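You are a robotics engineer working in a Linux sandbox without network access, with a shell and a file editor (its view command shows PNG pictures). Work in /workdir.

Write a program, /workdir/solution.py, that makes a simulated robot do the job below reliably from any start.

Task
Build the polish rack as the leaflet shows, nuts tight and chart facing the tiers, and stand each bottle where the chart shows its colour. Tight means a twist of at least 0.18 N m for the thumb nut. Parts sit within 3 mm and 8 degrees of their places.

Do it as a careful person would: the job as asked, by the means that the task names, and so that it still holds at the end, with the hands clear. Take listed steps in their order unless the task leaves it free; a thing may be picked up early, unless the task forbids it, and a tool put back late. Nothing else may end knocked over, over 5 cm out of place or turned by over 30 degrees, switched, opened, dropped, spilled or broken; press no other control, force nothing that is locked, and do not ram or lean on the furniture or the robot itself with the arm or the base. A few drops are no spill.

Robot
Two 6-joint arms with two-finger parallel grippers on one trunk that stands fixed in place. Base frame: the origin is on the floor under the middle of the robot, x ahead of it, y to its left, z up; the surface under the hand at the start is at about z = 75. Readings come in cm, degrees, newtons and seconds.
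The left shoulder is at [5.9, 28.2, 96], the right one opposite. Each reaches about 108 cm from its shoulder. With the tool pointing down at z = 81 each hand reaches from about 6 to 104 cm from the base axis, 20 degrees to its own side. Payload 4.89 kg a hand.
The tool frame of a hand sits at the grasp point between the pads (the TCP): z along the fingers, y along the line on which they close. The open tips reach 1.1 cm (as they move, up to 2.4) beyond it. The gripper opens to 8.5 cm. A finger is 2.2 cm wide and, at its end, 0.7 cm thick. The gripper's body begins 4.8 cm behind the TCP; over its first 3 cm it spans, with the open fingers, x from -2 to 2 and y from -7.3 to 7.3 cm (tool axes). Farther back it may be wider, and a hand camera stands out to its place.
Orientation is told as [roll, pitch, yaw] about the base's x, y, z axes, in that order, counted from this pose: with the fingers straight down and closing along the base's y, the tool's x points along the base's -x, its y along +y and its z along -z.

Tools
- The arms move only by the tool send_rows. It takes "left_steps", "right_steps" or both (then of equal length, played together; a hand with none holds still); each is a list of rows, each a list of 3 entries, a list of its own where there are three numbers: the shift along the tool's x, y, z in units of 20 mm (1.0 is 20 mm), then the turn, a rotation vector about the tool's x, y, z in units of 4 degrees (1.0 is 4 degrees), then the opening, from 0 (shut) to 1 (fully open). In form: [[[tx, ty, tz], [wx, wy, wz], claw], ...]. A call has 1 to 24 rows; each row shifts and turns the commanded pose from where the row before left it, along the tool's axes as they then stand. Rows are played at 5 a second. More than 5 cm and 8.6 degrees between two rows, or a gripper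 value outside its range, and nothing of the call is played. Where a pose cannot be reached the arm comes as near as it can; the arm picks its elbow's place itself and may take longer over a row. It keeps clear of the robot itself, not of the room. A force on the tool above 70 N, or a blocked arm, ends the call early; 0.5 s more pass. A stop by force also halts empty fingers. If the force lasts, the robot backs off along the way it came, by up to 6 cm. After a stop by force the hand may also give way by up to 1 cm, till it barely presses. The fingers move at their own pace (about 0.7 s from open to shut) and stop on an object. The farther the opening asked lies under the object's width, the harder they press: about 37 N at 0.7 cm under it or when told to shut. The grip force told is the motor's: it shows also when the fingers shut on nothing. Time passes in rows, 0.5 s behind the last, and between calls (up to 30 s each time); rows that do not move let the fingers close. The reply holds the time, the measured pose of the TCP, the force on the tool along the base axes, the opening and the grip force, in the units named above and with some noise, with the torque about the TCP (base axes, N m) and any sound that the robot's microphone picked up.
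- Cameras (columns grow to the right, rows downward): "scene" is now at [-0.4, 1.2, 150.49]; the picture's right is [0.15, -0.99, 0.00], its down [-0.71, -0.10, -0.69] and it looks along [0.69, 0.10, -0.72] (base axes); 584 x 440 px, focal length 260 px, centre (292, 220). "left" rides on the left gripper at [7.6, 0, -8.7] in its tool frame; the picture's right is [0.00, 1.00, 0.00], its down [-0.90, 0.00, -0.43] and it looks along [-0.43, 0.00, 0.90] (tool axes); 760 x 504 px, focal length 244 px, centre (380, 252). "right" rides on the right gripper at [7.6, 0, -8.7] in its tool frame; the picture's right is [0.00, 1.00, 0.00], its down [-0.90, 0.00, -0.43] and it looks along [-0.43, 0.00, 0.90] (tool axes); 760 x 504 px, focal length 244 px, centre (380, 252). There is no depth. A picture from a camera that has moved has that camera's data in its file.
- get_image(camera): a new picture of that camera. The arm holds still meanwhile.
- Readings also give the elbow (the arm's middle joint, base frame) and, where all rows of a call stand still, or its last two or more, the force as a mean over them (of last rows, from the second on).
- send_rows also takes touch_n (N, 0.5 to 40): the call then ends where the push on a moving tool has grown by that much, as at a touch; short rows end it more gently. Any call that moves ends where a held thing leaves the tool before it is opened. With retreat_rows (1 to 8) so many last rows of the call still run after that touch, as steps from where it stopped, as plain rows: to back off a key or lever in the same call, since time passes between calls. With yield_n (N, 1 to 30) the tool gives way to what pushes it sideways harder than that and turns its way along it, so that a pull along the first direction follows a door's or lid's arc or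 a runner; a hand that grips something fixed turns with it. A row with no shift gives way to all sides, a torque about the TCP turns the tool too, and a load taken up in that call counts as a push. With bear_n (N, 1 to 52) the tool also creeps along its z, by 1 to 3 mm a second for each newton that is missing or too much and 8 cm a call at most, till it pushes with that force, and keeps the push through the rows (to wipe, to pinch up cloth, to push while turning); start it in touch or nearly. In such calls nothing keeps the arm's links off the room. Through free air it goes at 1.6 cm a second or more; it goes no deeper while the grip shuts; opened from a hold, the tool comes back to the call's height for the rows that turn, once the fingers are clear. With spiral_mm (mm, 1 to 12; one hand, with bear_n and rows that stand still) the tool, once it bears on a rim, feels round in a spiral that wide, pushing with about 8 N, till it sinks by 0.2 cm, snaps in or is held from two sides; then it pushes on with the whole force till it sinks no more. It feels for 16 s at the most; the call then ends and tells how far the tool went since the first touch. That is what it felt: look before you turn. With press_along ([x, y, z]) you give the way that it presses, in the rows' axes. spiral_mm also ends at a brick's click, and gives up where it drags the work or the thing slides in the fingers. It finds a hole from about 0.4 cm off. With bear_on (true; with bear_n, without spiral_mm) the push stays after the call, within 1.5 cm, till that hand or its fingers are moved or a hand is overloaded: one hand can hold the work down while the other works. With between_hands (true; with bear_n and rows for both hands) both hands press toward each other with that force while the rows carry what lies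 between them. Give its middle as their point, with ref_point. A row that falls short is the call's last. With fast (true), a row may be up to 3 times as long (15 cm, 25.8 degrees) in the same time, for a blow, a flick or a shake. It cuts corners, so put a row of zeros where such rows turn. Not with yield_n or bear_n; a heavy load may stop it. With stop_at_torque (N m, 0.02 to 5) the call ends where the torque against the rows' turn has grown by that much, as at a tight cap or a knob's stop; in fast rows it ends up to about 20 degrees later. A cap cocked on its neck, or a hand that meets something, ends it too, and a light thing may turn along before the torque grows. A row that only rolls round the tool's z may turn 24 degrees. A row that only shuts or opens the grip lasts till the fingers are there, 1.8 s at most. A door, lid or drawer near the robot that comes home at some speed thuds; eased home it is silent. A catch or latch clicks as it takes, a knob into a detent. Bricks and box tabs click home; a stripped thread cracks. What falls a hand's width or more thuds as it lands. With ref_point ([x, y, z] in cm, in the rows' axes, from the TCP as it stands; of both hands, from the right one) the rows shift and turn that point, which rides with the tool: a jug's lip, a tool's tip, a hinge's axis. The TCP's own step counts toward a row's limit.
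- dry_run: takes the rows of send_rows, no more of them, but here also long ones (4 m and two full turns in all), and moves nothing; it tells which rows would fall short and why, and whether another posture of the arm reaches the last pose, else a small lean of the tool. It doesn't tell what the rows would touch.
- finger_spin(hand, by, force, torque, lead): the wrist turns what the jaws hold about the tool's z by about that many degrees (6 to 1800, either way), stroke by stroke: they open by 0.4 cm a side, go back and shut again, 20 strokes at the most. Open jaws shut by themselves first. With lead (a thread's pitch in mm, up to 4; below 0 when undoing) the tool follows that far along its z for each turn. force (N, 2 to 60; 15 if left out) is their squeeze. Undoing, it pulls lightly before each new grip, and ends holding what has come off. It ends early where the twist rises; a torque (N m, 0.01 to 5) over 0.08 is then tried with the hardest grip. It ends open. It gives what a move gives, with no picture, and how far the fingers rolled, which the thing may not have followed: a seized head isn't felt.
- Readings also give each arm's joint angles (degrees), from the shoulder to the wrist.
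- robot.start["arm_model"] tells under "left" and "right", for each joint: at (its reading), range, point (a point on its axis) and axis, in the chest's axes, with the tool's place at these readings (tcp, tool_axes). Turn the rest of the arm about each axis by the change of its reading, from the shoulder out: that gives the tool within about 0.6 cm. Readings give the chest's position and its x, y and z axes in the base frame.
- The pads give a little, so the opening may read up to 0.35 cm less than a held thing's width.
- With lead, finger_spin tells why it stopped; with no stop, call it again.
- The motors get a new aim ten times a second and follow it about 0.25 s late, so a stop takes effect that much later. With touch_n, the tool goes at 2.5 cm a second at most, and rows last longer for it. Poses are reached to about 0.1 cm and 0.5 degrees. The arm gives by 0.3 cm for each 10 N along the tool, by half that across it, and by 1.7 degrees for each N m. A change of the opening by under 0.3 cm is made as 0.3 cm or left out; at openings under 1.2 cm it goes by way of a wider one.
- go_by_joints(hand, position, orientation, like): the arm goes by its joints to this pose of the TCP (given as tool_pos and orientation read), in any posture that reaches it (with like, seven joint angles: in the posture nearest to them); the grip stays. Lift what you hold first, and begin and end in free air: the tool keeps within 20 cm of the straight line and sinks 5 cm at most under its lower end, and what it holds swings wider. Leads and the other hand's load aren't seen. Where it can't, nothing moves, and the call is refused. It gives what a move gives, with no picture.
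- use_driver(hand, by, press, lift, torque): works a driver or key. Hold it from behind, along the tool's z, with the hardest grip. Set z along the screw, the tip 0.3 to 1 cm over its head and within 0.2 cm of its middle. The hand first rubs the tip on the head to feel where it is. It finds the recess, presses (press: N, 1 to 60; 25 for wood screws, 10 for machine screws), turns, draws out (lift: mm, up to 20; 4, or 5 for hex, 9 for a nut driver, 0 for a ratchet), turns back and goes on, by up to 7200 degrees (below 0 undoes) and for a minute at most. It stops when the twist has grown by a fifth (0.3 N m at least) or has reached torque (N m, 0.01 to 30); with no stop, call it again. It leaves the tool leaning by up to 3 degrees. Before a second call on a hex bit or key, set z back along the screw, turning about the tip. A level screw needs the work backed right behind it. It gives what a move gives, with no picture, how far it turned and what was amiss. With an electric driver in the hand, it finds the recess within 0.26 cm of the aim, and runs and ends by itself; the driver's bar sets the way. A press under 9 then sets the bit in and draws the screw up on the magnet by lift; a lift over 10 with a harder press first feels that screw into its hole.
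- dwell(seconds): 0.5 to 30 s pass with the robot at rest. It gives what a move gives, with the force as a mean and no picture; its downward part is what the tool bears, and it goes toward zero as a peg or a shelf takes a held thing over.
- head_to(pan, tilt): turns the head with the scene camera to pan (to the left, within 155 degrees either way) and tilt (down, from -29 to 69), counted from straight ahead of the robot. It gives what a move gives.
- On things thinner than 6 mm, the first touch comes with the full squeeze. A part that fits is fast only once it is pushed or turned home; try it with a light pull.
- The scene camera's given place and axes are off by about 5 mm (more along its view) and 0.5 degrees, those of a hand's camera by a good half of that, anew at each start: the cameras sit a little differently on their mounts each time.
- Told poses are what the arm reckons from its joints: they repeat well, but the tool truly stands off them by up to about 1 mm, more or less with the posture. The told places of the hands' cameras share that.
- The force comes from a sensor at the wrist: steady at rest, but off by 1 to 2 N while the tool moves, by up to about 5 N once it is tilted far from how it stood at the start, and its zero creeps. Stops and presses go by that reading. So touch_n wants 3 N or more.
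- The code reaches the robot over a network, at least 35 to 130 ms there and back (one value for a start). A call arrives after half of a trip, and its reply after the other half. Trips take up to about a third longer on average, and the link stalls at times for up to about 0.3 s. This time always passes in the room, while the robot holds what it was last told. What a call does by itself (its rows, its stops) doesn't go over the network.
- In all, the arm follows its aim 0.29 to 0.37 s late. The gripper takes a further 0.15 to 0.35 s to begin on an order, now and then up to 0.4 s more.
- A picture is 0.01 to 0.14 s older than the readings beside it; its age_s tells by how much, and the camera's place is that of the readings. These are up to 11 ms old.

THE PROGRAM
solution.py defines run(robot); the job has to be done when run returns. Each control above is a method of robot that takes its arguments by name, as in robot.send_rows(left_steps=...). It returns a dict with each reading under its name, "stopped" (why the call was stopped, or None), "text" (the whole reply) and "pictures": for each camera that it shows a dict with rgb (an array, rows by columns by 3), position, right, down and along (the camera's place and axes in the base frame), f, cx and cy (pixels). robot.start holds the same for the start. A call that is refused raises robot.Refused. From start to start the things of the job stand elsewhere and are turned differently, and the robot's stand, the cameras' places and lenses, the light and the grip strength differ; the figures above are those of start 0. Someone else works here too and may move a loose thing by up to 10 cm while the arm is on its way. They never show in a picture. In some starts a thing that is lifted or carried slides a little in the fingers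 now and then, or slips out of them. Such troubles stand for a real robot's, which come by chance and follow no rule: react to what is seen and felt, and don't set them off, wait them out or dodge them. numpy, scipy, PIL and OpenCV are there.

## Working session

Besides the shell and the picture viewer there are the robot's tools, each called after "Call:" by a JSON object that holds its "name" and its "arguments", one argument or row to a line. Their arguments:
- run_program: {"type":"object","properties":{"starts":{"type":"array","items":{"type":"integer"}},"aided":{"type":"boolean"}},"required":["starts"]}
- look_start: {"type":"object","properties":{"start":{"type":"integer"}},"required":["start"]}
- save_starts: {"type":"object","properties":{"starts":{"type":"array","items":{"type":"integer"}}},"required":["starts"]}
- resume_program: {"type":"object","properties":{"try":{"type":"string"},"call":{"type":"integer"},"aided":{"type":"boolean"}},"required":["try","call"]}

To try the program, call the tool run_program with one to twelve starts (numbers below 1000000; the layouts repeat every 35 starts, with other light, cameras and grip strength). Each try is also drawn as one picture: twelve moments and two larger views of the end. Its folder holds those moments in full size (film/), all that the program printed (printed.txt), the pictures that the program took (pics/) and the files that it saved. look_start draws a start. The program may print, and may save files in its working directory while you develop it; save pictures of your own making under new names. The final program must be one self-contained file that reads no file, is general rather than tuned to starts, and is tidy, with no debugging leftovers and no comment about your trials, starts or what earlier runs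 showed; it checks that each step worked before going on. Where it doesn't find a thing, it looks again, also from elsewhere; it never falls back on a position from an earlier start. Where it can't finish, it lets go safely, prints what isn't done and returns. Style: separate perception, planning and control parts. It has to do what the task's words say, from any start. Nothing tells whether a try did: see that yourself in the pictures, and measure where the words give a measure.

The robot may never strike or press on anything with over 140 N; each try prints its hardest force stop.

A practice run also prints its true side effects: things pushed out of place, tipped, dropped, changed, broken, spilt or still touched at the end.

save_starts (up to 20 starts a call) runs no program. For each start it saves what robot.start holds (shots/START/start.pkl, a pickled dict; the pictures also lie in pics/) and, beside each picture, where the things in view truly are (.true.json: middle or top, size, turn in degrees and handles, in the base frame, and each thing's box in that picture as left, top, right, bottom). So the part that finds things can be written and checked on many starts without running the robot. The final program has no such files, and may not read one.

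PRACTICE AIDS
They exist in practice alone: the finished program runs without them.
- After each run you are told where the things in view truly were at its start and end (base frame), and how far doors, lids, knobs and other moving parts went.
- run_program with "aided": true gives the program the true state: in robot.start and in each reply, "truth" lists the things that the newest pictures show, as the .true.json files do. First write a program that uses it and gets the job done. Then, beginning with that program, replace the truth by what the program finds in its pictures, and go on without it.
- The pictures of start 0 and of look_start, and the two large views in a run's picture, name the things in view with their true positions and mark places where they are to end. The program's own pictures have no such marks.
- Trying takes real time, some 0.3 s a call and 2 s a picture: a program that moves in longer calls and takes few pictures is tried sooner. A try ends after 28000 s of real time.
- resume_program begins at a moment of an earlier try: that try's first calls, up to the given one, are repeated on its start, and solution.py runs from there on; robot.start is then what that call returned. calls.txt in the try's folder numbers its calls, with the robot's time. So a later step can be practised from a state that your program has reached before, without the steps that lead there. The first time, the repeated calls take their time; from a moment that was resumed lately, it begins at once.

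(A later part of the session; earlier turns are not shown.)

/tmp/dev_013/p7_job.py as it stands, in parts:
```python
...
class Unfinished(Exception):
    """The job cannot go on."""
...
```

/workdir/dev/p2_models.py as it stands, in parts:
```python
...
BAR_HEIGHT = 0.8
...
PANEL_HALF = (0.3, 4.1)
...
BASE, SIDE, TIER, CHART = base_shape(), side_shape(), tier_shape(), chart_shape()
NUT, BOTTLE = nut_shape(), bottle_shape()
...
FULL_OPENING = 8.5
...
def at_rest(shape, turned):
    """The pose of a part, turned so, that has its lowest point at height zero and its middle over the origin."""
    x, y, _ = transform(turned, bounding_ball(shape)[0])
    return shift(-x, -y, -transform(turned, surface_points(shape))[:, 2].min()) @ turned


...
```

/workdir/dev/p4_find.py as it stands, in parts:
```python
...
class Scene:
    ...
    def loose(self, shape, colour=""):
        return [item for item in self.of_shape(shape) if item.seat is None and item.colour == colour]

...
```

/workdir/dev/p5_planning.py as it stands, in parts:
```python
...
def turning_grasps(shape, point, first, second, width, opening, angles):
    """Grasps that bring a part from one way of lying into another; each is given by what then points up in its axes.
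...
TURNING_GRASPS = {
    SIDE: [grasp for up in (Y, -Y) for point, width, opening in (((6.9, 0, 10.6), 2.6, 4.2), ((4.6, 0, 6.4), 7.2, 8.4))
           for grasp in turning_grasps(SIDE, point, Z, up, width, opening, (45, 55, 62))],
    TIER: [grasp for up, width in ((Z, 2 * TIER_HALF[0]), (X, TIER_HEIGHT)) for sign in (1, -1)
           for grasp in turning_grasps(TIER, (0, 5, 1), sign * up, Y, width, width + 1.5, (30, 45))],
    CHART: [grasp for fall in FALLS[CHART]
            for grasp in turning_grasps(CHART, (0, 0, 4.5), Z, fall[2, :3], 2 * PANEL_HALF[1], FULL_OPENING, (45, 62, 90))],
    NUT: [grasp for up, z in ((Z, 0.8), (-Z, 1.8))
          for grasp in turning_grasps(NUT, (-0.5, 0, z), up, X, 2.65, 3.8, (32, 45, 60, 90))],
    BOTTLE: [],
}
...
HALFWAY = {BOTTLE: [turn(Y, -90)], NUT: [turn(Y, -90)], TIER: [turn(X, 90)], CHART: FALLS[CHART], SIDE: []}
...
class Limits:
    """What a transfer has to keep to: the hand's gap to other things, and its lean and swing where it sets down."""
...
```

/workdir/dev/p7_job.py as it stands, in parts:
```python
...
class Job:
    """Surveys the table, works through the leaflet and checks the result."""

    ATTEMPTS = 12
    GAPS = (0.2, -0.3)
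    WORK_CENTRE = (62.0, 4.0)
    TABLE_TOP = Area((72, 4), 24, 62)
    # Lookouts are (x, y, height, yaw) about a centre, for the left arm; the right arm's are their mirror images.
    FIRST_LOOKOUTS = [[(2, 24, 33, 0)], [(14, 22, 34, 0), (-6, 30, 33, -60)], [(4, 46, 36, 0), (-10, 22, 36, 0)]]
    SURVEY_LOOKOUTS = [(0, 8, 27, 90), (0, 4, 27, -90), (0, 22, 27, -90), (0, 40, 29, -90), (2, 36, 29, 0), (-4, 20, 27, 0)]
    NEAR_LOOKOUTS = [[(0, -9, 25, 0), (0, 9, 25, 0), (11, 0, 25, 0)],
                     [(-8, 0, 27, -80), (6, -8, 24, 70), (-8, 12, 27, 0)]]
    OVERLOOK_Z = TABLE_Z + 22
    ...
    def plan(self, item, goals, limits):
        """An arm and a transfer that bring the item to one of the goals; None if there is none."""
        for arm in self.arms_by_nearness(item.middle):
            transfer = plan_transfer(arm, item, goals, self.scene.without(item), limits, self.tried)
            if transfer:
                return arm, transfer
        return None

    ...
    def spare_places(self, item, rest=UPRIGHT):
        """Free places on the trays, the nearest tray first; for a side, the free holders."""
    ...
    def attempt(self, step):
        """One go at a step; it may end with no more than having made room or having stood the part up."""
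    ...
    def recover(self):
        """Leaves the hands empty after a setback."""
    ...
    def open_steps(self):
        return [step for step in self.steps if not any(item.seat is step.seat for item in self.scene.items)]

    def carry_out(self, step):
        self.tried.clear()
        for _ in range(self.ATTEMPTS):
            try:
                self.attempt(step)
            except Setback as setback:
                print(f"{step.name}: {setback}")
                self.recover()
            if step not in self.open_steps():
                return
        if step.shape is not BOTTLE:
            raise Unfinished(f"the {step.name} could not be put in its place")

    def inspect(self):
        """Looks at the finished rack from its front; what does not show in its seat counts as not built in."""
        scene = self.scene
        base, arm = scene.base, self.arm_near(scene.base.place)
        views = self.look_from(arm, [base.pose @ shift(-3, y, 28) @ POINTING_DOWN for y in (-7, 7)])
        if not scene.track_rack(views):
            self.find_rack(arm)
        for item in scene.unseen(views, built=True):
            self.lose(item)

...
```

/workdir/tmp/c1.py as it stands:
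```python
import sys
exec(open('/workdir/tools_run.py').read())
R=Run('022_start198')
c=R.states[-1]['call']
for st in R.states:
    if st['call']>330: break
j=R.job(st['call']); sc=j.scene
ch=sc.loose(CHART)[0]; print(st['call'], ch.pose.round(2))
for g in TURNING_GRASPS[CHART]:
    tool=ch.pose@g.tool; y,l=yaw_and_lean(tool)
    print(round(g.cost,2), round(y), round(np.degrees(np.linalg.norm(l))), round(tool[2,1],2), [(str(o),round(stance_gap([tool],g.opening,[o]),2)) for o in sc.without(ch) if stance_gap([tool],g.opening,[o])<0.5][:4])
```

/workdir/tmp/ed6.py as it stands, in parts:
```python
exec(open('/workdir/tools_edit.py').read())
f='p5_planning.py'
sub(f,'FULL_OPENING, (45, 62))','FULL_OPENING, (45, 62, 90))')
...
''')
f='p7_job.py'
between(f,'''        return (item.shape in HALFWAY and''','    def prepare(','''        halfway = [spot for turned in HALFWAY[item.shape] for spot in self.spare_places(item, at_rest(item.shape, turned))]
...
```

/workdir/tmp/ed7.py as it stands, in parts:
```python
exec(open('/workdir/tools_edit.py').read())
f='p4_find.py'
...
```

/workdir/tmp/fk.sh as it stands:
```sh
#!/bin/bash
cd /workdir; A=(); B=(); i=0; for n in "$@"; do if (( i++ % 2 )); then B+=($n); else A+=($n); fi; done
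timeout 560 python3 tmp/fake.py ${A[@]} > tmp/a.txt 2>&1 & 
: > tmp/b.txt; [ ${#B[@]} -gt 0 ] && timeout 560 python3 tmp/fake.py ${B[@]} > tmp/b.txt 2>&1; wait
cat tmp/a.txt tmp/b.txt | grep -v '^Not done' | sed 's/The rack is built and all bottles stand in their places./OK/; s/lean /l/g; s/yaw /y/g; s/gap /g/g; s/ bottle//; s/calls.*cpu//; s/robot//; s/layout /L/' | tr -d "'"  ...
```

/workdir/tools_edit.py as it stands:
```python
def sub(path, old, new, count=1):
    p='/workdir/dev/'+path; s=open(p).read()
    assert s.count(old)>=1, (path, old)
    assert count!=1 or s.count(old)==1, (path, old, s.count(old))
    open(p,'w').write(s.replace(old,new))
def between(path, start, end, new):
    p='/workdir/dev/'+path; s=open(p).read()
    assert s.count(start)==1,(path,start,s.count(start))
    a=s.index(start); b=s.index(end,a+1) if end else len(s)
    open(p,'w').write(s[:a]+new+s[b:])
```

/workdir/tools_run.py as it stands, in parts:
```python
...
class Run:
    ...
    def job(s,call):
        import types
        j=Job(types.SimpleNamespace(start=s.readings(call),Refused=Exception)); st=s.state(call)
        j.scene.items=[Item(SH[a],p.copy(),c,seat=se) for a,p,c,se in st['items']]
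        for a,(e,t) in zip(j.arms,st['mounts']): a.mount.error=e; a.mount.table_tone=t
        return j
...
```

```bash
cd /workdir && cat > tmp/e.py <<'EOF'
exec(open('/workdir/tools_edit.py').read())
sub('p5_planning.py', """            for grasp in turning_grasps(CHART, (0, 0, 4.5), Z, fall[2, :3], 2 * PANEL_HALF[1], FULL_OPENING, (45, 62, 90))],
""", """            for grasp in turning_grasps(CHART, (0, 0, 4.5), Z, fall[2, :3], 2 * PANEL_HALF[1], FULL_OPENING, (45, 62, 90))]
    + [grasp for sign in (1, -1) for x, y, angles in ((0.45, 0, [0]), (-0.6, 6, (0, 30)), (-0.6, -6, (0, -30)))
       for grasp in turning_grasps(CHART, (sign * x, y, 0.4), sign * X, Y, BAR_HEIGHT, 2.4, angles)],
""")
sub('p7_job.py', "    ATTEMPTS = 12\n", "    MOST_ATTEMPTS, MOST_SETBACKS = 24, 9\n")
between('p7_job.py', "    def carry_out(self, step):", "    def inspect(self):", '''    def carry_out(self, step):
        self.tried.clear()
        setbacks = 0
        for _ in range(self.MOST_ATTEMPTS):
            try:
                self.attempt(step)
            except Setback as setback:
                print(f"{step.name}: {setback}")
                setbacks += 1
                self.recover()
            if step not in self.open_steps() or setbacks == self.MOST_SETBACKS:
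                break
        if step in self.open_steps() and step.shape is not BOTTLE:
            raise Unfinished(f"the {step.name} could not be put in its place")

''')
EOF
python3 tmp/e.py; ./build.sh; cat >> tmp/c1.py <<'EOF'
print(len(TURNING_GRASPS[CHART]))
R=Run('022_start198'); j=R.job(267); j=R.job(282); sc=j.scene; ch=sc.loose(CHART)[0]
halfway=[spot for turned in HALFWAY[CHART] for spot in j.spare_places(ch, at_rest(CHART, turned))]
print(j.plan(ch, halfway, Limits()) is not None)
for n,c in (('022_start177',335),('022_start181',246)):
    j=Run(n).job(c); ch=j.scene.loose(CHART)[0]
    halfway=[spot for turned in HALFWAY[CHART] for spot in j.spare_places(ch, at_rest(CHART, turned))]
    print(n, j.plan(ch, halfway, Limits()) is not None)
EOF
python3 tmp/c1.py | tail -n 20 | cut -c1-150; cat tmp/fake.py | head -120
```

```text
2620 solution.py
1.12 61 5 -0.09 [('tier', -0.51), ('side', -0.33), ('tier', 0.45)]
1.12 -119 5 0.09 [('tier', -0.51), ('side', -0.33), ('tier', 0.45)]
0.38 59 28 -0.09 [('base', 0.16), ('tier', -0.95), ('side', -0.59)]
0.38 -121 28 0.09 [('base', 0.16), ('tier', -0.95), ('side', -0.59)]
1.12 61 5 -0.09 []
1.12 -119 5 0.09 []
1.88 62 33 -0.09 [('orange bottle', 0.25), ('purple bottle', 0.3)]
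1.88 -118 33 0.09 [('purple bottle', 0.3)]
1.12 112 175 0.09 [('base', np.float64(-43.09)), ('tier', np.float64(-43.09)), ('tier', np.float64(-43.09)), ('side', np.float64(-43.09))]
1.12 -68 175 -0.09 [('base', np.float64(-43.09)), ('tier', np.float64(-43.09)), ('tier', np.float64(-43.09)), ('side', np.float64(-43.09))]
1.12 112 175 0.09 [('base', np.float64(-40.51)), ('tier', np.float64(-40.51)), ('tier', np.float64(-40.51)), ('side', np.float64(-40.51))]
1.12 -68 175 -0.09 [('base', np.float64(-40.51)), ('tier', np.float64(-40.51)), ('tier', np.float64(-40.51)), ('side', np.float64(-40.51))]
0.38 -136 147 0.09 [('base', np.float64(-36.73)), ('tier', np.float64(-36.73)), ('tier', np.float64(-36.73)), ('side', np.float64(-36.73))]
0.38 44 147 -0.09 [('base', np.float64(-36.73)), ('tier', np.float64(-36.73)), ('tier', np.float64(-36.73)), ('side', np.float64(-36.73))]
1.12 112 175 0.09 [('base', np.float64(-41.49)), ('tier', np.float64(-41.49)), ('tier', np.float64(-41.49)), ('side', np.float64(-41.49))]
1.12 -68 175 -0.09 [('base', np.float64(-41.49)), ('tier', np.float64(-41.49)), ('tier', np.float64(-41.49)), ('side', np.float64(-41.49))]
1.88 -100 152 0.09 [('base', np.float64(-39.1)), ('tier', np.float64(-39.1)), ('tier', np.float64(-39.1)), ('side', np.float64(-39.1))]
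1.88 80 152 -0.09 [('base', np.float64(-39.1)), ('tier', np.float64(-39.1)), ('tier', np.float64(-39.1)), ('side', np.float64(-39.1))]
32
True
exec(open('/workdir/devlib.py').read())
import types
SH={s.name:s for s in (BASE,SIDE,TIER,CHART,NUT,BOTTLE,*FIXTURES)}
class Fake:
    class Refused(Exception): pass
    def __init__(s,n):
        s.start=pickle.load(open(f'/workdir/shots/{n}/start.pkl','rb')); s.t=0; s.calls=0; s.pics=0; s.width=None; s.strokes=0; s.tw=0
        s.arms={k:Arm(Link(s),k) for k in ('left','right')}; s.P={k:a.pose for k,a in s.arms.items()}; s.J={k:a.joints for k,a in s.arms.items()}; s.O={'left':8.5,'right':8.5}
    def get_image(s,camera): s.pics+=1; s.t+=0.1; return {'pictures':{camera:None}}
    def send_rows(s,**kw):
        k='left' if 'left_steps' in kw else 'right'; rows=kw[k+'_steps']; assert 1<=len(rows)<=24; s.calls+=1; stopped=None; s.t+=0.6
        for t,w,o in rows:
            t=np.array(t)*2; w=np.array(w)*4
            assert np.linalg.norm(t)<=5 and (np.linalg.norm(w)<=8.6 or (np.abs(w[:2]).max()<1e-3 and abs(w[2])<=24 and np.abs(t[:2]).max()<1e-3)),(t,w)
            assert 0<=o<=1
            s.P[k]=s.P[k]@pose_from_step(np.r_[t,np.radians(w)]); j=s.arms[k].kinematics.solve(s.P[k],s.J[k])
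            if j is None: print('  IK FAIL',k,s.P[k][:3,3])
            else: s.J[k]=j
            s.t+=max(0.2,np.linalg.norm(t)/2.5*('touch_n' in kw))+0.6*(abs(o*8.5-s.O[k])>0.01 and not t.any() and np.abs(w).max()<1e-3); s.O[k]=o*8.5
        if 'stop_at_torque' in kw:
            s.strokes+=1; s.tw=0
            if s.strokes%26==0: stopped='torque'; s.tw=1e-9
        elif s.tw and len(rows)==2: s.tw+=0.08
        R=(s.P[k]@POINTING_DOWN)[:3,:3]; ja=np.array(s.start[k+'_joint angles'],float); ja[s.arms[k].kinematics.moving]=s.J[k]
        return {'stopped':stopped,k+'_tool_pos':s.P[k][:3,3],k+'_orientation':Rotation.from_matrix(R).as_euler('xyz',degrees=True),k+'_joint angles':ja,k+'_gripper_width':max(s.O[k],s.width or 0),k+'_ft_torque':[0,0,s.tw]}
Arm.view_of=lambda self,p: types.SimpleNamespace(tool=self.pose,hide=lambda p:0)
Scene.confirm=lambda *a:True; Scene.unseen=lambda *a,**k:[]; Scene.track_rack=lambda *a:True
def fit_held(item,*a): item.support=1
sighting=lambda *a,**k:1
_lt=Arm.lower_to
def lower_to(self,pose,entry,beyond=0.15,touch=4): _lt(self,pose,entry,min(beyond,0)); return True
Arm.lower_to=lower_to
_pd=Job.put_down
def put_down(self,arm,pose):
    l=arm.load; print(f'  {arm.side[0]}:{l.item} {tilt_of(l.origin):.0f}>{tilt_of(pose):.0f}@{pose[0,3]:.0f},{pose[1,3]:.0f} l{tilt_of(pose@l.grasp.tool@POINTING_DOWN):.0f}'); _pd(self,arm,pose)
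Job.put_down=put_down
_take=Arm.take
def take(self,item,grasp): self.link.robot.width=grasp.width; _take(self,item,grasp)
Arm.take=take
_plan=Job.plan
def plan(self,item,goals,gap):
    t=time.time(); r=_plan(self,item,goals,gap); obs=self.scene.without(item)
    if r:
        a,T=r; o=[]
        for p in (T.start,T.goal):
            tool=p@T.grasp.tool; y,l=yaw_and_lean(tool); o.append(f'yaw {y:.0f} lean {np.degrees(np.linalg.norm(l)):.0f} gap {stance_gap([tool],T.grasp.opening,obs):.1f}')
        if VERB or gap.gap<0: print(f'  {item} tilt {tilt_of(item.pose):.0f} {"ASIDE " if len(goals)>1 else ""}{a.side} c={T.grasp.cost:.1f} w={T.grasp.width:.1f}',o,f'{time.time()-t:.1f}s')
    elif VERB: print(f'  {item} NO PLAN gap {gap} goals {len(goals)} {time.time()-t:.1f}s')
    return r
Job.plan=plan
VERB='-v' in sys.argv
_travel=Arm.travel
def travel(self,goal,obs,opening=None):
    try: _travel(self,goal,obs,opening)
    except Setback:
        f=lambda p:(p[:3,3].round(1).tolist(),round(yaw_and_lean(p)[0]),np.degrees(yaw_and_lean(p)[1]).round().tolist())
        obs=[i for i in obs if not self.load or i is not self.load.item]
        print('  TRAVEL',sys._getframe(1).f_code.co_name,f(self.aim),f(goal),self.joints.round().tolist(),joints_at(self.kinematics,self.joints,self.aim,goal,obs)); raise Unfinished('x')
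Arm.travel=travel
for n in [int(a) for a in sys.argv[1:] if a!='-v'] or SURV:
    def survey(self):
        self.scene.items=[Item(SH[a],p,c) for a,p,c in pickle.load(open(f'/workdir/tmp/scene{n}.pkl','rb'))]; self.scene.items+=holders_of(self.scene.of_shape(SIDE))+[Item(LAMP,level_pose(l.place,yaw_of(l.pose))) for l in self.scene.of_shape(LEAFLET) if not self.scene.of_shape(LAMP)]
        for arm in self.arms:
            self.clear_for(arm); assert len(self.look_around(arm,self.scene.base.place,self.SURVEY_LOOKOUTS))==6
        self.face_rack(); self.steps=leaflet_steps([CN[:3],CN[3:6],CN[6:]])
    Job.survey=survey
    print('layout',n); t0=time.time(); f=Fake(n); run(f); print(f'  robot {f.t:.0f}s calls {f.calls} pics {f.pics} cpu {time.time()-t0:.0f}s',flush=True)Traceback (most recent call last):
  File "/workdir/tmp/c1.py", line 17, in <module>
    j=Run(n).job(c); ch=j.scene.loose(CHART)[0]
                        ~~~~~~~~~~~~~~~~~~~~^^^
IndexError: list index out of range
```

```bash
cd /workdir && ls tmp/scene*.pkl | wc -l; tmp/fk.sh 2 4 5 6 7 8 9 10 12 13 14 15 16 18
```

```text
35

L2 | r:nut 0>0@59,-12 l0 | r:orange 91>0@62,-13 l60 |OK | 804s 24s
L5 |OK | 769s 24s
L7 |OK | 759s 21s
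L9 | r:purple 90>90@62,-31 l0 | r:purple 90>0@62,-32 l60 |OK | 809s 30s
L12 | r:purple 90>0@62,-27 l60 | r:orange 90>0@62,-9 l60 |OK | 806s 26s
L14 | r:yellow 48>0@64,-8 l45 |OK | 775s 23s
L16 | r:nut 0>0@65,-21 l0 |OK | 780s 26s
L4 | r:nut 0>0@61,-21 l0 |OK | 781s 19s
L6 | r:nut 0>0@63,-28 l0 |OK | 772s 23s
L8 | r:nut 0>0@67,19 l0 |OK | 779s 31s
L10 | r:purple 48>0@59,-26 l45 |OK | 787s 25s
L13 | l:orange 90>90@57,-13 l15 | r:orange 90>0@57,-13 l60 |OK | 811s 28s
L15 |OK | 752s 22s
L18 | r:nut 0>0@58,-14 l0 | r:orange 90>0@60,-13 l60 |OK | 799s 26s
```

```bash
cd /workdir && tmp/fk.sh 19 20 21 23 24 25 26 27 28 30 31 33 34
```

```text
L19 |OK | 773s 22s
L21 | r:teal 53>0@54,-25 l45 |OK | 776s 23s
L24 |OK | 760s 20s
L26 | r:orange 90>90@62,-13 l0 | r:orange 90>0@62,-13 l45 |OK | 803s 25s
L28 | r:yellow 0>0@65,-8 l0 | r:teal 53>90@65,-28 l0 | r:teal 90>0@58,-13 l60 |OK | 817s 34s
L31 | l:purple 90>0@61,-33 l60 | r:teal 44>0@61,-20 l45 |OK | 803s 28s
L34 | r:nut 0>0@55,-28 l0 | r:teal 44>90@62,-11 l15 | r:teal 90>0@58,-8 l45 |OK | 823s 31s
L20 | r:purple 90>90@57,-22 l0 | r:purple 90>0@57,-21 l60 |OK | 804s 31s
L23 |OK | 751s 20s
L25 | r:yellow 90>0@69,-20 l60 |OK | 787s 24s
L27 |OK | 746s 21s
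L30 | r:nut 0>0@62,-17 l0 |OK | 781s 26s
L33 |OK | 753s 18s
```

```bash
cd /workdir && ./build.sh dev/elog.py; cp -r dev /tmp/dev_023
```

```text
2719 solution.py
```

Call:
{"name": "run_program", "arguments": {
  "starts": [210,216,217,218,226,229,233,234,237,235,221,219]
}}

```text
start 210: the program ran to its end; ended at 928 s after 471 calls; force stops 0; side effects: none; picture: runs/023_start210/film.png
truly, at the start (base frame, cm): slotted rack base middle [62.8, 10.5, 75.8], turned -91.0 degrees; stepped side middle [67.0, 53.1, 84.4], turned -94.0 degrees; stepped side middle [66.7, 48.6, 84.4], turned -94.0 degrees; bottle tier middle [66.3, 42.7, 76.9], turned -5.0 degrees; bottle tier middle [65.8, 35.4, 76.9], turned -4.0 degrees; bottle tier middle [65.3, 28.1, 76.9], turned -3.0 degrees; gel polish bottle middle [57.9, -24.7, 79.5], turned -156.0 degrees; gel polish bottle middle [56.4, -7.5, 79.5], turned -132.0 degrees; gel polish bottle middle [71.6, -11.2, 79.5], turned -141.0 degrees; gel polish bottle middle [57.2, -18.5, 79.5], turned -172.0 degrees; gel polish bottle middle [69.5, -4.9, 79.5], turned -23.0 degrees; gel polish bottle middle [61.5, -12.7, 79.5], turned -98.0 degrees; gel polish bottle middle [52.4, -12.9, 79.5], turned 59.0 degrees; gel polish bottle middle [68.1, -18.9, 79.5], turned -74.0 degrees; gel polish bottle middle [61.5, -6.5, 79.5], turned -110.0 degrees; colour chart middle [61.5, -30.7, 81.1], turned 180.0 degrees
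truly, at the end (base frame, cm): slotted rack base middle [62.8, 10.5, 75.8], turned -91.0 degrees; stepped side middle [63.0, 18.8, 83.6], turned -91.0 degrees; stepped side middle [62.7, 2.2, 83.6], turned -91.0 degrees; bottle tier middle [66.1, 10.4, 85.6], turned 89.0 degrees; bottle tier middle [61.4, 10.5, 82.4], turned 89.0 degrees; bottle tier middle [56.8, 10.6, 79.2], turned 89.0 degrees; gel polish bottle middle [57.0, 15.2, 82.4], turned -157.0 degrees; gel polish bottle middle [56.8, 10.7, 82.4], turned -130.0 degrees; gel polish bottle middle [56.8, 6.0, 82.4], turned -142.0 degrees; gel polish bottle middle [61.4, 15.2, 85.6], turned -171.0 degrees; gel polish bottle middle [61.5, 10.6, 85.6], turned -69.0 degrees; gel polish bottle middle [61.4, 6.0, 85.6], turned -99.0 degrees; gel polish bottle middle [66.2, 15.1, 88.8], turned 58.0 degrees; gel polish bottle middle [66.1, 10.5, 88.8], turned -75.0 degrees; gel polish bottle middle [66.0, 5.8, 88.8], turned -111.0 degrees; colour chart middle [69.7, 10.3, 94.8], turned -91.0 degrees
middle tier: the tier has slipped out of the fingers
middle tier: the fingers met something on their way to the tier
The rack is built and all bottles stand in their places.

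start 216: the program ran to its end; ended at 985 s after 507 calls; force stops 0; side effects: none; picture: runs/023_start216/film.png
truly, at the start (base frame, cm): slotted rack base middle [64.8, 9.2, 75.8], turned -89.0 degrees; stepped side middle [64.8, 51.2, 84.4], turned -88.0 degrees; stepped side middle [64.9, 46.7, 84.4], turned -88.0 degrees; bottle tier middle [65.1, 40.8, 76.9], turned 1.0 degrees; bottle tier middle [61.9, 34.0, 76.9], turned 4.0 degrees; bottle tier middle [65.5, 26.2, 76.9], turned 3.0 degrees; gel polish bottle middle [61.5, -18.9, 79.5], turned -110.0 degrees; gel polish bottle middle [52.4, -5.2, 79.5], turned 97.0 degrees; gel polish bottle middle [70.9, -11.7, 79.5], turned 77.0 degrees; gel polish bottle middle [54.9, -18.9, 79.5], turned -74.0 degrees; gel polish bottle middle [70.1, -5.7, 79.5], turned -27.0 degrees; gel polish bottle middle [61.5, -12.7, 79.5], turned -98.0 degrees; gel polish bottle middle [51.8, -12.1, 79.5], turned 66.0 degrees; gel polish bottle middle [71.3, -19.9, 79.5], turned 130.0 degrees; gel polish bottle middle [61.5, -6.5, 79.5], turned -110.0 degrees; colour chart middle [61.5, -30.7, 81.1], turned 180.0 degrees
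truly, at the end (base frame, cm): slotted rack base middle [64.8, 9.2, 75.8], turned -90.0 degrees; stepped side middle [64.8, 17.5, 83.6], turned -90.0 degrees; stepped side middle [64.9, 0.9, 83.6], turned -90.0 degrees; bottle tier middle [68.1, 9.2, 85.6], turned -90.0 degrees; bottle tier middle [63.5, 9.1, 82.4], turned -90.0 degrees; bottle tier middle [58.9, 9.1, 79.2], turned -90.0 degrees; gel polish bottle middle [58.9, 13.8, 82.4], turned -110.0 degrees; gel polish bottle middle [58.9, 9.1, 82.4], turned 98.0 degrees; gel polish bottle middle [58.9, 4.5, 82.4], turned 78.0 degrees; gel polish bottle middle [63.4, 13.8, 85.6], turned -73.0 degrees; gel polish bottle middle [63.4, 9.2, 85.6], turned -87.0 degrees; gel polish bottle middle [63.6, 4.5, 85.6], turned -98.0 degrees; gel polish bottle middle [68.1, 13.8, 88.8], turned 66.0 degrees; gel polish bottle middle [68.2, 9.1, 88.8], turned 130.0 degrees; gel polish bottle middle [68.2, 4.5, 88.8], turned -110.0 degrees; colour chart middle [71.7, 9.1, 94.8], turned -90.0 degrees
The rack is built and all bottles stand in their places.

start 217: the program ran to its end; ended at 891 s after 438 calls; force stops 0; side effects: none; picture: runs/023_start217/film.png
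truly, at the start (base frame, cm): slotted rack base middle [64.4, -0.2, 75.8], turned -13.0 degrees; stepped side middle [66.5, 41.7, 84.4], turned -90.0 degrees; stepped side middle [66.5, 37.2, 84.4], turned -90.0 degrees; bottle tier middle [64.1, 32.0, 76.9], turned 5.0 degrees; bottle tier middle [66.5, 24.0, 76.9], turned 0.0 degrees; bottle tier middle [66.5, 16.7, 76.9], turned 1.0 degrees; gel polish bottle middle [66.5, -28.9, 79.5], turned -110.0 degrees; gel polish bottle middle [74.5, -15.9, 79.5], turned -52.0 degrees; gel polish bottle middle [65.8, -23.3, 79.5], turned 129.0 degrees; gel polish bottle middle [59.9, -28.9, 79.5], turned -74.0 degrees; gel polish bottle middle [76.6, -35.0, 79.5], turned 17.0 degrees; gel polish bottle middle [60.0, -22.3, 79.5], turned 159.0 degrees; gel polish bottle middle [59.2, -16.9, 79.5], turned -72.0 degrees; gel polish bottle middle [74.6, -28.3, 79.5], turned -53.0 degrees; gel polish bottle middle [67.5, -17.2, 79.5], turned 51.0 degrees; colour chart middle [66.5, -40.7, 81.1], turned -180.0 degrees
truly, at the end (base frame, cm): slotted rack base middle [64.4, -0.2, 75.8], turned -14.0 degrees; stepped side middle [56.4, 1.8, 83.6], turned -14.0 degrees; stepped side middle [72.5, -2.1, 83.6], turned -14.0 degrees; bottle tier middle [65.3, 3.0, 85.6], turned -14.0 degrees; bottle tier middle [64.1, -1.5, 82.4], turned -14.0 degrees; bottle tier middle [63.0, -5.9, 79.2], turned -14.0 degrees; gel polish bottle middle [58.6, -4.8, 82.4], turned -34.0 degrees; gel polish bottle middle [63.1, -6.0, 82.4], turned 23.0 degrees; gel polish bottle middle [67.4, -7.1, 82.4], turned -155.0 degrees; gel polish bottle middle [59.6, -0.4, 85.6], turned 2.0 degrees; gel polish bottle middle [64.2, -1.5, 85.6], turned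 93.0 degrees; gel polish bottle middle [68.7, -2.5, 85.6], turned -125.0 degrees; gel polish bottle middle [60.7, 4.1, 88.8], turned 4.0 degrees; gel polish bottle middle [65.3, 2.9, 88.8], turned 24.0 degrees; gel polish bottle middle [69.8, 1.9, 88.8], turned 127.0 degrees; colour chart middle [66.1, 6.6, 94.8], turned -14.0 degrees
The rack is built and all bottles stand in their places.

start 218: the program ran to its end; ended at 974 s after 494 calls; force stops 0; side effects: none; picture: runs/023_start218/film.png
truly, at the start (base frame, cm): slotted rack base middle [73.6, -0.1, 75.8], turned -92.0 degrees; stepped side middle [74.1, 42.2, 84.4], turned -87.0 degrees; stepped side middle [74.4, 37.8, 84.4], turned -87.0 degrees; bottle tier middle [74.7, 31.9, 76.9], turned 2.0 degrees; bottle tier middle [75.0, 24.6, 76.9], turned 3.0 degrees; bottle tier middle [75.4, 17.3, 76.9], turned 4.0 degrees; gel polish bottle middle [71.5, -35.9, 79.5], turned 34.0 degrees; gel polish bottle middle [64.9, -16.5, 79.5], turned -98.0 degrees; gel polish bottle middle [78.1, -22.7, 79.5], turned -86.0 degrees; gel polish bottle middle [64.9, -28.9, 79.5], turned -74.0 degrees; gel polish bottle middle [81.2, -15.3, 79.5], turned -146.0 degrees; gel polish bottle middle [71.5, -22.7, 79.5], turned -98.0 degrees; gel polish bottle middle [66.7, -21.7, 79.5], turned 122.0 degrees; gel polish bottle middle [70.8, -29.0, 79.5], turned 61.0 degrees; gel polish bottle middle [71.5, -16.5, 79.5], turned -110.0 degrees; colour chart middle [71.5, -40.7, 81.1], turned 180.0 degrees
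truly, at the end (base frame, cm): slotted rack base middle [73.5, -0.3, 75.8], turned -93.0 degrees; stepped side middle [73.9, 8.0, 83.6], turned -93.0 degrees; stepped side middle [73.2, -8.5, 83.6], turned -93.0 degrees; bottle tier middle [76.8, -0.4, 85.6], turned 87.0 degrees; bottle tier middle [72.2, -0.2, 82.4], turned 87.0 degrees; bottle tier middle [67.6, 0.0, 79.2], turned 87.0 degrees; gel polish bottle middle [67.8, 4.6, 82.4], turned 32.0 degrees; gel polish bottle middle [67.6, 0.1, 82.4], turned -101.0 degrees; gel polish bottle middle [67.4, -4.6, 82.4], turned -86.0 degrees; gel polish bottle middle [72.4, 4.5, 85.6], turned -78.0 degrees; gel polish bottle middle [72.3, -0.2, 85.6], turned 151.0 degrees; gel polish bottle middle [72.1, -4.8, 85.6], turned -102.0 degrees; gel polish bottle middle [77.1, 4.2, 88.8], turned 120.0 degrees; gel polish bottle middle [76.9, -0.3, 88.8], turned 58.0 degrees; gel polish bottle middle [76.7, -5.0, 88.8], turned -108.0 degrees; colour chart middle [80.5, -0.5, 94.8], turned -93.0 degrees
yellow bottle: the yellow bottle has slipped out of the fingers
red bottle: the red bottle has slipped out of the fingers
The rack is built and all bottles stand in their places.

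start 226: the program ran to its end; ended at 878 s after 448 calls; force stops 0; side effects: none; picture: runs/023_start226/film.png
truly, at the start (base frame, cm): slotted rack base middle [69.5, 10.0, 75.8], turned -90.0 degrees; stepped side middle [71.8, 51.8, 84.4], turned -86.0 degrees; stepped side middle [72.1, 47.3, 84.4], turned -86.0 degrees; bottle tier middle [72.5, 41.5, 76.9], turned 3.0 degrees; bottle tier middle [72.9, 34.2, 76.9], turned 4.0 degrees; bottle tier middle [73.3, 26.9, 76.9], turned 5.0 degrees; gel polish bottle middle [58.3, -18.7, 79.5], turned 108.0 degrees; gel polish bottle middle [56.8, -4.5, 79.5], turned 75.0 degrees; gel polish bottle middle [73.1, -12.7, 79.5], turned -86.0 degrees; gel polish bottle middle [57.9, -24.8, 79.5], turned 71.0 degrees; gel polish bottle middle [72.0, -7.6, 79.5], turned 55.0 degrees; gel polish bottle middle [66.5, -12.7, 79.5], turned -98.0 degrees; gel polish bottle middle [59.9, -12.7, 79.5], turned -86.0 degrees; gel polish bottle middle [74.1, -18.3, 79.5], turned -86.0 degrees; gel polish bottle middle [64.8, -6.5, 79.5], turned 91.0 degrees; colour chart middle [66.5, -30.7, 81.1], turned 180.0 degrees
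truly, at the end (base frame, cm): slotted rack base middle [69.5, 10.0, 75.8], turned -90.0 degrees; stepped side middle [69.5, 18.3, 83.6], turned -90.0 degrees; stepped side middle [69.5, 1.7, 83.6], turned -90.0 degrees; bottle tier middle [72.6, 10.0, 85.6], turned -90.0 degrees; bottle tier middle [68.1, 10.0, 82.4], turned -90.0 degrees; bottle tier middle [63.5, 10.1, 79.2], turned -90.0 degrees; gel polish bottle middle [63.6, 14.7, 82.4], turned 107.0 degrees; gel polish bottle middle [63.4, 10.1, 82.4], turned 75.0 degrees; gel polish bottle middle [63.5, 5.4, 82.4], turned -86.0 degrees; gel polish bottle middle [68.1, 14.6, 85.6], turned 71.0 degrees; gel polish bottle middle [68.1, 10.0, 85.6], turned 100.0 degrees; gel polish bottle middle [68.1, 5.4, 85.6], turned -98.0 degrees; gel polish bottle middle [72.6, 14.7, 88.8], turned -86.0 degrees; gel polish bottle middle [72.5, 10.0, 88.8], turned -86.0 degrees; gel polish bottle middle [72.7, 5.4, 88.8], turned 92.0 degrees; colour chart middle [76.4, 9.9, 94.8], turned -90.0 degrees
The rack is built and all bottles stand in their places.

start 229: the program ran to its end; ended at 1029 s after 500 calls; force stops 0; side effects: none; picture: runs/023_start229/film.png
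truly, at the start (base frame, cm): slotted rack base middle [64.4, -5.9, 75.8], turned 10.0 degrees; stepped side middle [69.9, 37.1, 84.4], turned -96.0 degrees; stepped side middle [69.5, 32.6, 84.4], turned -96.0 degrees; bottle tier middle [68.8, 26.8, 76.9], turned -7.0 degrees; bottle tier middle [68.1, 19.5, 76.9], turned -6.0 degrees; bottle tier middle [59.3, 10.3, 76.9], turned 168.0 degrees; gel polish bottle middle [67.6, -33.5, 79.5], turned 147.0 degrees; gel polish bottle middle [57.3, -20.3, 79.5], turned -7.0 degrees; gel polish bottle middle [73.1, -27.7, 79.5], turned -86.0 degrees; gel polish bottle middle [59.1, -32.8, 79.5], turned -160.0 degrees; gel polish bottle middle [73.1, -19.6, 79.5], turned 4.0 degrees; gel polish bottle middle [66.5, -27.7, 79.5], turned -98.0 degrees; gel polish bottle middle [56.1, -27.6, 79.5], turned -141.0 degrees; gel polish bottle middle [75.1, -38.1, 79.5], turned -25.0 degrees; gel polish bottle middle [66.5, -21.5, 79.5], turned -110.0 degrees; colour chart middle [66.5, -45.7, 81.1], turned 180.0 degrees
truly, at the end (base frame, cm): slotted rack base middle [64.3, -5.8, 75.8], turned 9.0 degrees; stepped side middle [56.2, -7.1, 83.6], turned 9.0 degrees; stepped side middle [72.5, -4.5, 83.6], turned 9.0 degrees; bottle tier middle [63.8, -2.6, 85.6], turned 9.0 degrees; bottle tier middle [64.5, -7.2, 82.4], turned 9.0 degrees; bottle tier middle [65.2, -11.7, 79.2], turned -171.0 degrees; gel polish bottle middle [60.7, -12.5, 82.4], turned 67.0 degrees; gel polish bottle middle [65.2, -11.7, 82.4], turned -87.0 degrees; gel polish bottle middle [69.8, -11.1, 82.4], turned -158.0 degrees; gel polish bottle middle [60.0, -7.9, 85.6], turned -61.0 degrees; gel polish bottle middle [64.5, -7.2, 85.6],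 turned 103.0 degrees; gel polish bottle middle [69.0, -6.4, 85.6], turned 1.0 degrees; gel polish bottle middle [59.3, -3.5, 88.8], turned 138.0 degrees; gel polish bottle middle [63.8, -2.5, 88.8], turned 74.0 degrees; gel polish bottle middle [68.3, -1.9, 88.8], turned 169.0 degrees; colour chart middle [63.3, 0.9, 94.8], turned 9.0 degrees
left side: the side has slipped out of the fingers
right nut: the nut has slipped out of the fingers
yellow bottle: the yellow bottle has slipped out of the fingers
The rack is built and all bottles stand in their places.

start 233: the program ran to its end; ended at 883 s after 436 calls; force stops 0; side effects: none; picture: runs/023_start233/film.png
truly, at the start (base frame, cm): slotted rack base middle [64.5, 0.0, 75.8], turned -90.0 degrees; stepped side middle [67.2, 42.6, 84.4], turned -101.0 degrees; stepped side middle [66.3, 38.2, 84.4], turned -101.0 degrees; bottle tier middle [65.2, 32.4, 76.9], turned -12.0 degrees; bottle tier middle [63.8, 25.2, 76.9], turned -11.0 degrees; bottle tier middle [62.3, 18.1, 76.9], turned -10.0 degrees; gel polish bottle middle [70.1, -36.1, 79.5], turned 60.0 degrees; gel polish bottle middle [52.8, -15.9, 79.5], turned -30.0 degrees; gel polish bottle middle [68.1, -22.7, 79.5], turned -86.0 degrees; gel polish bottle middle [54.9, -28.9, 79.5], turned -74.0 degrees; gel polish bottle middle [70.3, -18.2, 79.5], turned -90.0 degrees; gel polish bottle middle [61.5, -22.7, 79.5], turned -98.0 degrees; gel polish bottle middle [54.9, -22.7, 79.5], turned -86.0 degrees; gel polish bottle middle [68.1, -28.9, 79.5], turned -74.0 degrees; gel polish bottle middle [63.1, -18.0, 79.5], turned -67.0 degrees; colour chart middle [61.5, -40.7, 81.1], turned 180.0 degrees
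truly, at the end (base frame, cm): slotted rack base middle [64.5, 0.1, 75.8], turned -90.0 degrees; stepped side middle [64.6, 8.4, 83.6], turned -91.0 degrees; stepped side middle [64.5, -8.2, 83.6], turned -91.0 degrees; bottle tier middle [67.7, 0.1, 85.6], turned 90.0 degrees; bottle tier middle [63.1, 0.1, 82.4], turned 89.0 degrees; bottle tier middle [58.5, 0.2, 79.2], turned 90.0 degrees; gel polish bottle middle [58.5, 4.7, 82.4], turned 59.0 degrees; gel polish bottle middle [58.6, 0.2, 82.4], turned -33.0 degrees; gel polish bottle middle [58.5, -4.3, 82.4], turned -85.0 degrees; gel polish bottle middle [63.2, 4.7, 85.6], turned -74.0 degrees; gel polish bottle middle [63.1, 0.1, 85.6], turned -121.0 degrees; gel polish bottle middle [63.1, -4.5, 85.6], turned -99.0 degrees; gel polish bottle middle [67.6, 4.6, 88.8], turned -87.0 degrees; gel polish bottle middle [67.8, 0.0, 88.8], turned -74.0 degrees; gel polish bottle middle [67.6, -4.6, 88.8], turned -112.0 degrees; colour chart middle [71.4, -0.1, 94.8], turned -90.0 degrees
The rack is built and all bottles stand in their places.

start 234: the program ran to its end; ended at 1118 s after 521 calls; force stops 0; side effects: none; picture: runs/023_start234/film.png
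truly, at the start (base frame, cm): slotted rack base middle [55.0, 10.0, 75.8], turned -93.0 degrees; stepped side middle [55.6, 51.8, 84.4], turned -93.0 degrees; stepped side middle [55.4, 47.3, 84.4], turned -93.0 degrees; bottle tier middle [60.4, 42.9, 76.9], turned -2.0 degrees; bottle tier middle [54.8, 34.2, 76.9], turned -3.0 degrees; bottle tier middle [54.4, 26.9, 76.9], turned -2.0 degrees; gel polish bottle middle [66.0, -25.3, 79.5], turned -88.0 degrees; gel polish bottle middle [49.9, -6.5, 79.5], turned -98.0 degrees; gel polish bottle middle [63.1, -12.7, 79.5], turned -86.0 degrees; gel polish bottle middle [49.9, -18.9, 79.5], turned -74.0 degrees; gel polish bottle middle [63.1, -6.5, 79.5], turned -110.0 degrees; gel polish bottle middle [57.9, -11.7, 79.5], turned -122.0 degrees; gel polish bottle middle [50.2, -13.7, 79.5], turned -80.0 degrees; gel polish bottle middle [65.5, -19.8, 79.5], turned -130.0 degrees; gel polish bottle middle [56.5, -6.5, 79.5], turned -110.0 degrees; colour chart middle [56.5, -30.7, 81.1], turned 180.0 degrees
truly, at the end (base frame, cm): slotted rack base middle [55.1, 9.9, 75.8], turned -94.0 degrees; stepped side middle [55.6, 18.2, 83.6], turned -94.0 degrees; stepped side middle [54.6, 1.7, 83.6], turned -94.0 degrees; bottle tier middle [58.3, 9.7, 85.6], turned 86.0 degrees; bottle tier middle [53.7, 10.1, 82.4], turned 86.0 degrees; bottle tier middle [49.1, 10.4, 79.2], turned 86.0 degrees; gel polish bottle middle [49.4, 15.0, 82.4], turned -91.0 degrees; gel polish bottle middle [49.1, 10.4, 82.4], turned -103.0 degrees; gel polish bottle middle [48.8, 5.7, 82.4], turned -90.0 degrees; gel polish bottle middle [54.1, 14.7, 85.6], turned -80.0 degrees; gel polish bottle middle [53.7, 10.0, 85.6],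 turned -83.0 degrees; gel polish bottle middle [53.5, 5.4, 85.6], turned -125.0 degrees; gel polish bottle middle [58.5, 14.3, 88.8], turned -83.0 degrees; gel polish bottle middle [58.3, 9.8, 88.8], turned -133.0 degrees; gel polish bottle middle [57.9, 5.2, 88.8], turned 141.0 degrees; colour chart middle [61.9, 9.5, 94.8], turned -93.0 degrees
right nut: the nut has slipped out of the fingers
right nut: the fingers did not shut on the nut
right nut: the fingers did not shut on the nut
black bottle: the black bottle has slipped out of the fingers
The rack is built and all bottles stand in their places.

start 237: the program ran to its end; ended at 1154 s after 607 calls; force stops 0; side effects: none; picture: runs/023_start237/film.png
truly, at the start (base frame, cm): slotted rack base middle [59.5, 10.0, 75.8], turned -90.0 degrees; stepped side middle [54.2, 52.6, 84.4], turned -93.0 degrees; stepped side middle [54.0, 48.1, 84.4], turned -93.0 degrees; bottle tier middle [53.6, 42.2, 76.9], turned -4.0 degrees; bottle tier middle [53.2, 34.9, 76.9], turned -3.0 degrees; bottle tier middle [46.2, 26.8, 76.9], turned -179.0 degrees; gel polish bottle middle [55.6, -23.3, 79.5], turned -160.0 degrees; gel polish bottle middle [55.8, -13.6, 79.5], turned 122.0 degrees; gel polish bottle middle [61.4, -12.0, 79.5], turned -154.0 degrees; gel polish bottle middle [48.5, -15.7, 79.5], turned -54.0 degrees; gel polish bottle middle [60.2, -4.4, 79.5], turned 160.0 degrees; gel polish bottle middle [66.5, -11.5, 79.5], turned -177.0 degrees; gel polish bottle middle [47.1, -10.4, 79.5], turned 49.0 degrees; gel polish bottle middle [63.1, -18.9, 79.5], turned -74.0 degrees; gel polish bottle middle [55.3, -4.8, 79.5], turned 33.0 degrees; colour chart middle [56.5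, -30.7, 81.1], turned 180.0 degrees
truly, at the end (base frame, cm): slotted rack base middle [59.6, 10.0, 75.8], turned -90.0 degrees; stepped side middle [59.5, 18.2, 83.6], turned -90.0 degrees; stepped side middle [59.7, 1.7, 83.6], turned -90.0 degrees; bottle tier middle [62.9, 10.0, 85.6], turned -90.0 degrees; bottle tier middle [58.3, 10.0, 82.4], turned -90.0 degrees; bottle tier middle [53.7, 10.0, 79.2], turned 90.0 degrees; gel polish bottle middle [53.6, 14.5, 82.4], turned -160.0 degrees; gel polish bottle middle [53.7, 10.0, 82.4], turned 122.0 degrees; gel polish bottle middle [53.7, 5.4, 82.4], turned -153.0 degrees; gel polish bottle middle [58.2, 14.6, 85.6], turned -54.0 degrees; gel polish bottle middle [58.3, 10.0, 85.6], turned 116.0 degrees; gel polish bottle middle [58.3, 5.4, 85.6], turned -172.0 degrees; gel polish bottle middle [62.8, 14.6, 88.8], turned -81.0 degrees; gel polish bottle middle [62.9, 9.9, 88.8], turned -75.0 degrees; gel polish bottle middle [62.9, 5.5, 88.8], turned 34.0 degrees; colour chart middle [66.5, 9.9, 94.8], turned -89.0 degrees
left side: the side has slipped out of the fingers
left side: the side has slipped out of the fingers
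bottom tier: the tier has slipped out of the fingers
top tier: the tier has slipped out of the fingers
top tier: the tier has slipped out of the fingers
purple bottle: the purple bottle has slipped out of the fingers
teal bottle: the teal bottle has slipped out of the fingers
teal bottle: the teal bottle has slid in the fingers
The rack is built and all bottles stand in their places.

start 235: the program ran to its end; ended at 928 s after 449 calls; force stops 0; side effects: none; picture: runs/023_start235/film.png
truly, at the start (base frame, cm): slotted rack base middle [63.1, -1.8, 75.8], turned 172.0 degrees; stepped side middle [69.7, 41.2, 84.4], turned -90.0 degrees; stepped side middle [69.7, 36.7, 84.4], turned -90.0 degrees; bottle tier middle [69.7, 30.8, 76.9], turned -1.0 degrees; bottle tier middle [68.5, 24.7, 76.9], turned -2.0 degrees; bottle tier middle [69.8, 16.2, 76.9], turned 1.0 degrees; gel polish bottle middle [65.0, -30.1, 79.5], turned 52.0 degrees; gel polish bottle middle [61.1, -17.0, 79.5], turned 103.0 degrees; gel polish bottle middle [49.3, -16.0, 76.4], turned 90.0 degrees; gel polish bottle middle [57.0, -31.8, 79.5], turned -15.0 degrees; gel polish bottle middle [73.3, -15.2, 79.5], turned 124.0 degrees; gel polish bottle middle [66.5, -22.7, 79.5], turned -98.0 degrees; gel polish bottle middle [59.9, -22.7, 79.5], turned -86.0 degrees; gel polish bottle middle [73.1, -28.9, 79.5], turned -74.0 degrees; gel polish bottle middle [66.5, -16.5, 79.5], turned -110.0 degrees; colour chart middle [66.5, -40.7, 81.1], turned 180.0 degrees
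truly, at the end (base frame, cm): slotted rack base middle [63.2, -2.1, 75.8], turned 172.0 degrees; stepped side middle [55.0, -1.0, 83.6], turned -8.0 degrees; stepped side middle [71.4, -3.3, 83.6], turned -8.0 degrees; bottle tier middle [63.7, 1.1, 85.6], turned -8.0 degrees; bottle tier middle [63.0, -3.5, 82.4], turned -8.0 degrees; bottle tier middle [62.3, -8.1, 79.2], turned -8.0 degrees; gel polish bottle middle [57.8, -7.6, 82.4], turned 134.0 degrees; gel polish bottle middle [62.4, -8.1, 82.4], turned -176.0 degrees; gel polish bottle middle [66.8, -8.8, 82.4], turned 124.0 degrees; gel polish bottle middle [58.4, -2.9, 85.6], turned 67.0 degrees; gel polish bottle middle [63.1, -3.6, 85.6], turned -139.0 degrees; gel polish bottle middle [67.6, -4.2, 85.6], turned -16.0 degrees; gel polish bottle middle [59.2, 1.7, 88.8], turned 176.0 degrees; gel polish bottle middle [63.8, 1.2, 88.8], turned 8.0 degrees; gel polish bottle middle [68.3, 0.5, 88.8], turned -28.0 degrees; colour chart middle [64.2, 4.7, 94.8], turned -8.0 degrees
The rack is built and all bottles stand in their places.

start 221: the program ran to its end; ended at 1059 s after 497 calls; force stops 0; side effects: none; picture: runs/023_start221/film.png
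truly, at the start (base frame, cm): slotted rack base middle [62.7, 0.4, 75.8], turned -85.0 degrees; stepped side middle [63.7, 42.7, 84.4], turned -93.0 degrees; stepped side middle [63.5, 38.2, 84.4], turned -93.0 degrees; bottle tier middle [63.2, 32.4, 76.9], turned -4.0 degrees; bottle tier middle [62.9, 25.1, 76.9], turned -3.0 degrees; bottle tier middle [62.6, 17.8, 76.9], turned -2.0 degrees; gel polish bottle middle [61.5, -28.9, 79.5], turned -110.0 degrees; gel polish bottle middle [45.3, -35.9, 76.4], turned 90.0 degrees; gel polish bottle middle [69.7, -23.1, 79.5], turned -140.0 degrees; gel polish bottle middle [56.1, -29.1, 79.5], turned -77.0 degrees; gel polish bottle middle [68.1, -16.5, 79.5], turned -110.0 degrees; gel polish bottle middle [44.4, -20.5, 76.4], turned 71.0 degrees; gel polish bottle middle [44.4, -25.1, 76.4], turned 99.0 degrees; gel polish bottle middle [70.3, -30.6, 79.5], turned 21.0 degrees; gel polish bottle middle [57.9, -17.8, 79.5], turned 35.0 degrees; colour chart middle [61.5, -40.7, 81.1], turned 180.0 degrees
truly, at the end (base frame, cm): slotted rack base middle [62.9, 0.5, 75.8], turned -85.0 degrees; stepped side middle [62.2, 8.7, 83.6], turned -86.0 degrees; stepped side middle [63.6, -7.8, 83.6], turned -85.0 degrees; bottle tier middle [66.2, 0.8, 85.6], turned -85.0 degrees; bottle tier middle [61.6, 0.4, 82.4], turned -85.0 degrees; bottle tier middle [57.0, 0.1, 79.2], turned -85.0 degrees; gel polish bottle middle [56.7, 4.7, 82.4], turned -105.0 degrees; gel polish bottle middle [57.0, 0.0, 82.4], turned -51.0 degrees; gel polish bottle middle [57.4, -4.6, 82.4], turned -135.0 degrees; gel polish bottle middle [61.2, 5.1, 85.6], turned -73.0 degrees; gel polish bottle middle [61.7, 0.4, 85.6], turned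 -105.0 degrees; gel polish bottle middle [62.1, -4.1, 85.6], turned -54.0 degrees; gel polish bottle middle [65.8, 5.5, 88.8], turned -46.0 degrees; gel polish bottle middle [66.2, 0.8, 88.8], turned 26.0 degrees; gel polish bottle middle [66.6, -3.8, 88.8], turned 39.0 degrees; colour chart middle [69.8, 0.9, 94.8], turned -85.0 degrees
The rack is built and all bottles stand in their places.

start 219: the program ran to its end; ended at 1013 s after 538 calls; force stops 0; side effects: none; picture: runs/023_start219/film.png
truly, at the start (base frame, cm): slotted rack base middle [52.2, -0.4, 75.8], turned -93.0 degrees; stepped side middle [57.5, 42.8, 84.4], turned -94.0 degrees; stepped side middle [57.3, 38.3, 84.4], turned -94.0 degrees; bottle tier middle [56.9, 32.4, 76.9], turned -5.0 degrees; bottle tier middle [56.4, 25.1, 76.9], turned -4.0 degrees; bottle tier middle [56.0, 17.8, 76.9], turned -3.0 degrees; gel polish bottle middle [50.5, -24.6, 79.5], turned 77.0 degrees; gel polish bottle middle [51.0, -15.4, 79.5], turned -159.0 degrees; gel polish bottle middle [66.0, -23.5, 79.5], turned -31.0 degrees; gel polish bottle middle [51.3, -29.4, 79.5], turned 155.0 degrees; gel polish bottle middle [63.1, -16.5, 79.5], turned -110.0 degrees; gel polish bottle middle [60.5, -23.2, 79.5], turned 82.0 degrees; gel polish bottle middle [38.9, -22.0, 76.3], turned 87.0 degrees; gel polish bottle middle [65.2, -32.6, 79.5], turned -14.0 degrees; gel polish bottle middle [58.3, -15.3, 79.5], turned 89.0 degrees; colour chart middle [56.5, -40.7, 81.1], turned 180.0 degrees
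truly, at the end (base frame, cm): slotted rack base middle [52.1, -0.4, 75.8], turned -93.0 degrees; stepped side middle [52.5, 7.8, 83.6], turned -93.0 degrees; stepped side middle [51.7, -8.7, 83.6], turned -93.0 degrees; bottle tier middle [55.4, -0.6, 85.6], turned 87.0 degrees; bottle tier middle [50.8, -0.4, 82.4], turned 87.0 degrees; bottle tier middle [46.2, -0.1, 79.2], turned 87.0 degrees; gel polish bottle middle [46.4, 4.5, 82.4], turned 74.0 degrees; gel polish bottle middle [46.1, -0.1, 82.4], turned -176.0 degrees; gel polish bottle middle [46.0, -4.7, 82.4], turned -34.0 degrees; gel polish bottle middle [51.0, 4.1, 85.6], turned 103.0 degrees; gel polish bottle middle [50.7, -0.4, 85.6], turned -103.0 degrees; gel polish bottle middle [50.6, -5.0, 85.6], turned 79.0 degrees; gel polish bottle middle [55.7, 4.0, 88.8], turned 71.0 degrees; gel polish bottle middle [55.5, -0.6, 88.8], turned -16.0 degrees; gel polish bottle middle [55.1, -5.3, 88.8], turned 42.0 degrees; colour chart middle [59.1, -0.9, 94.8], turned -92.0 degrees
left side: the side has slid in the fingers
purple bottle: the purple bottle has slipped out of the fingers
green bottle: the green bottle has slid in the fingers
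The rack is built and all bottles stand in their places.
```

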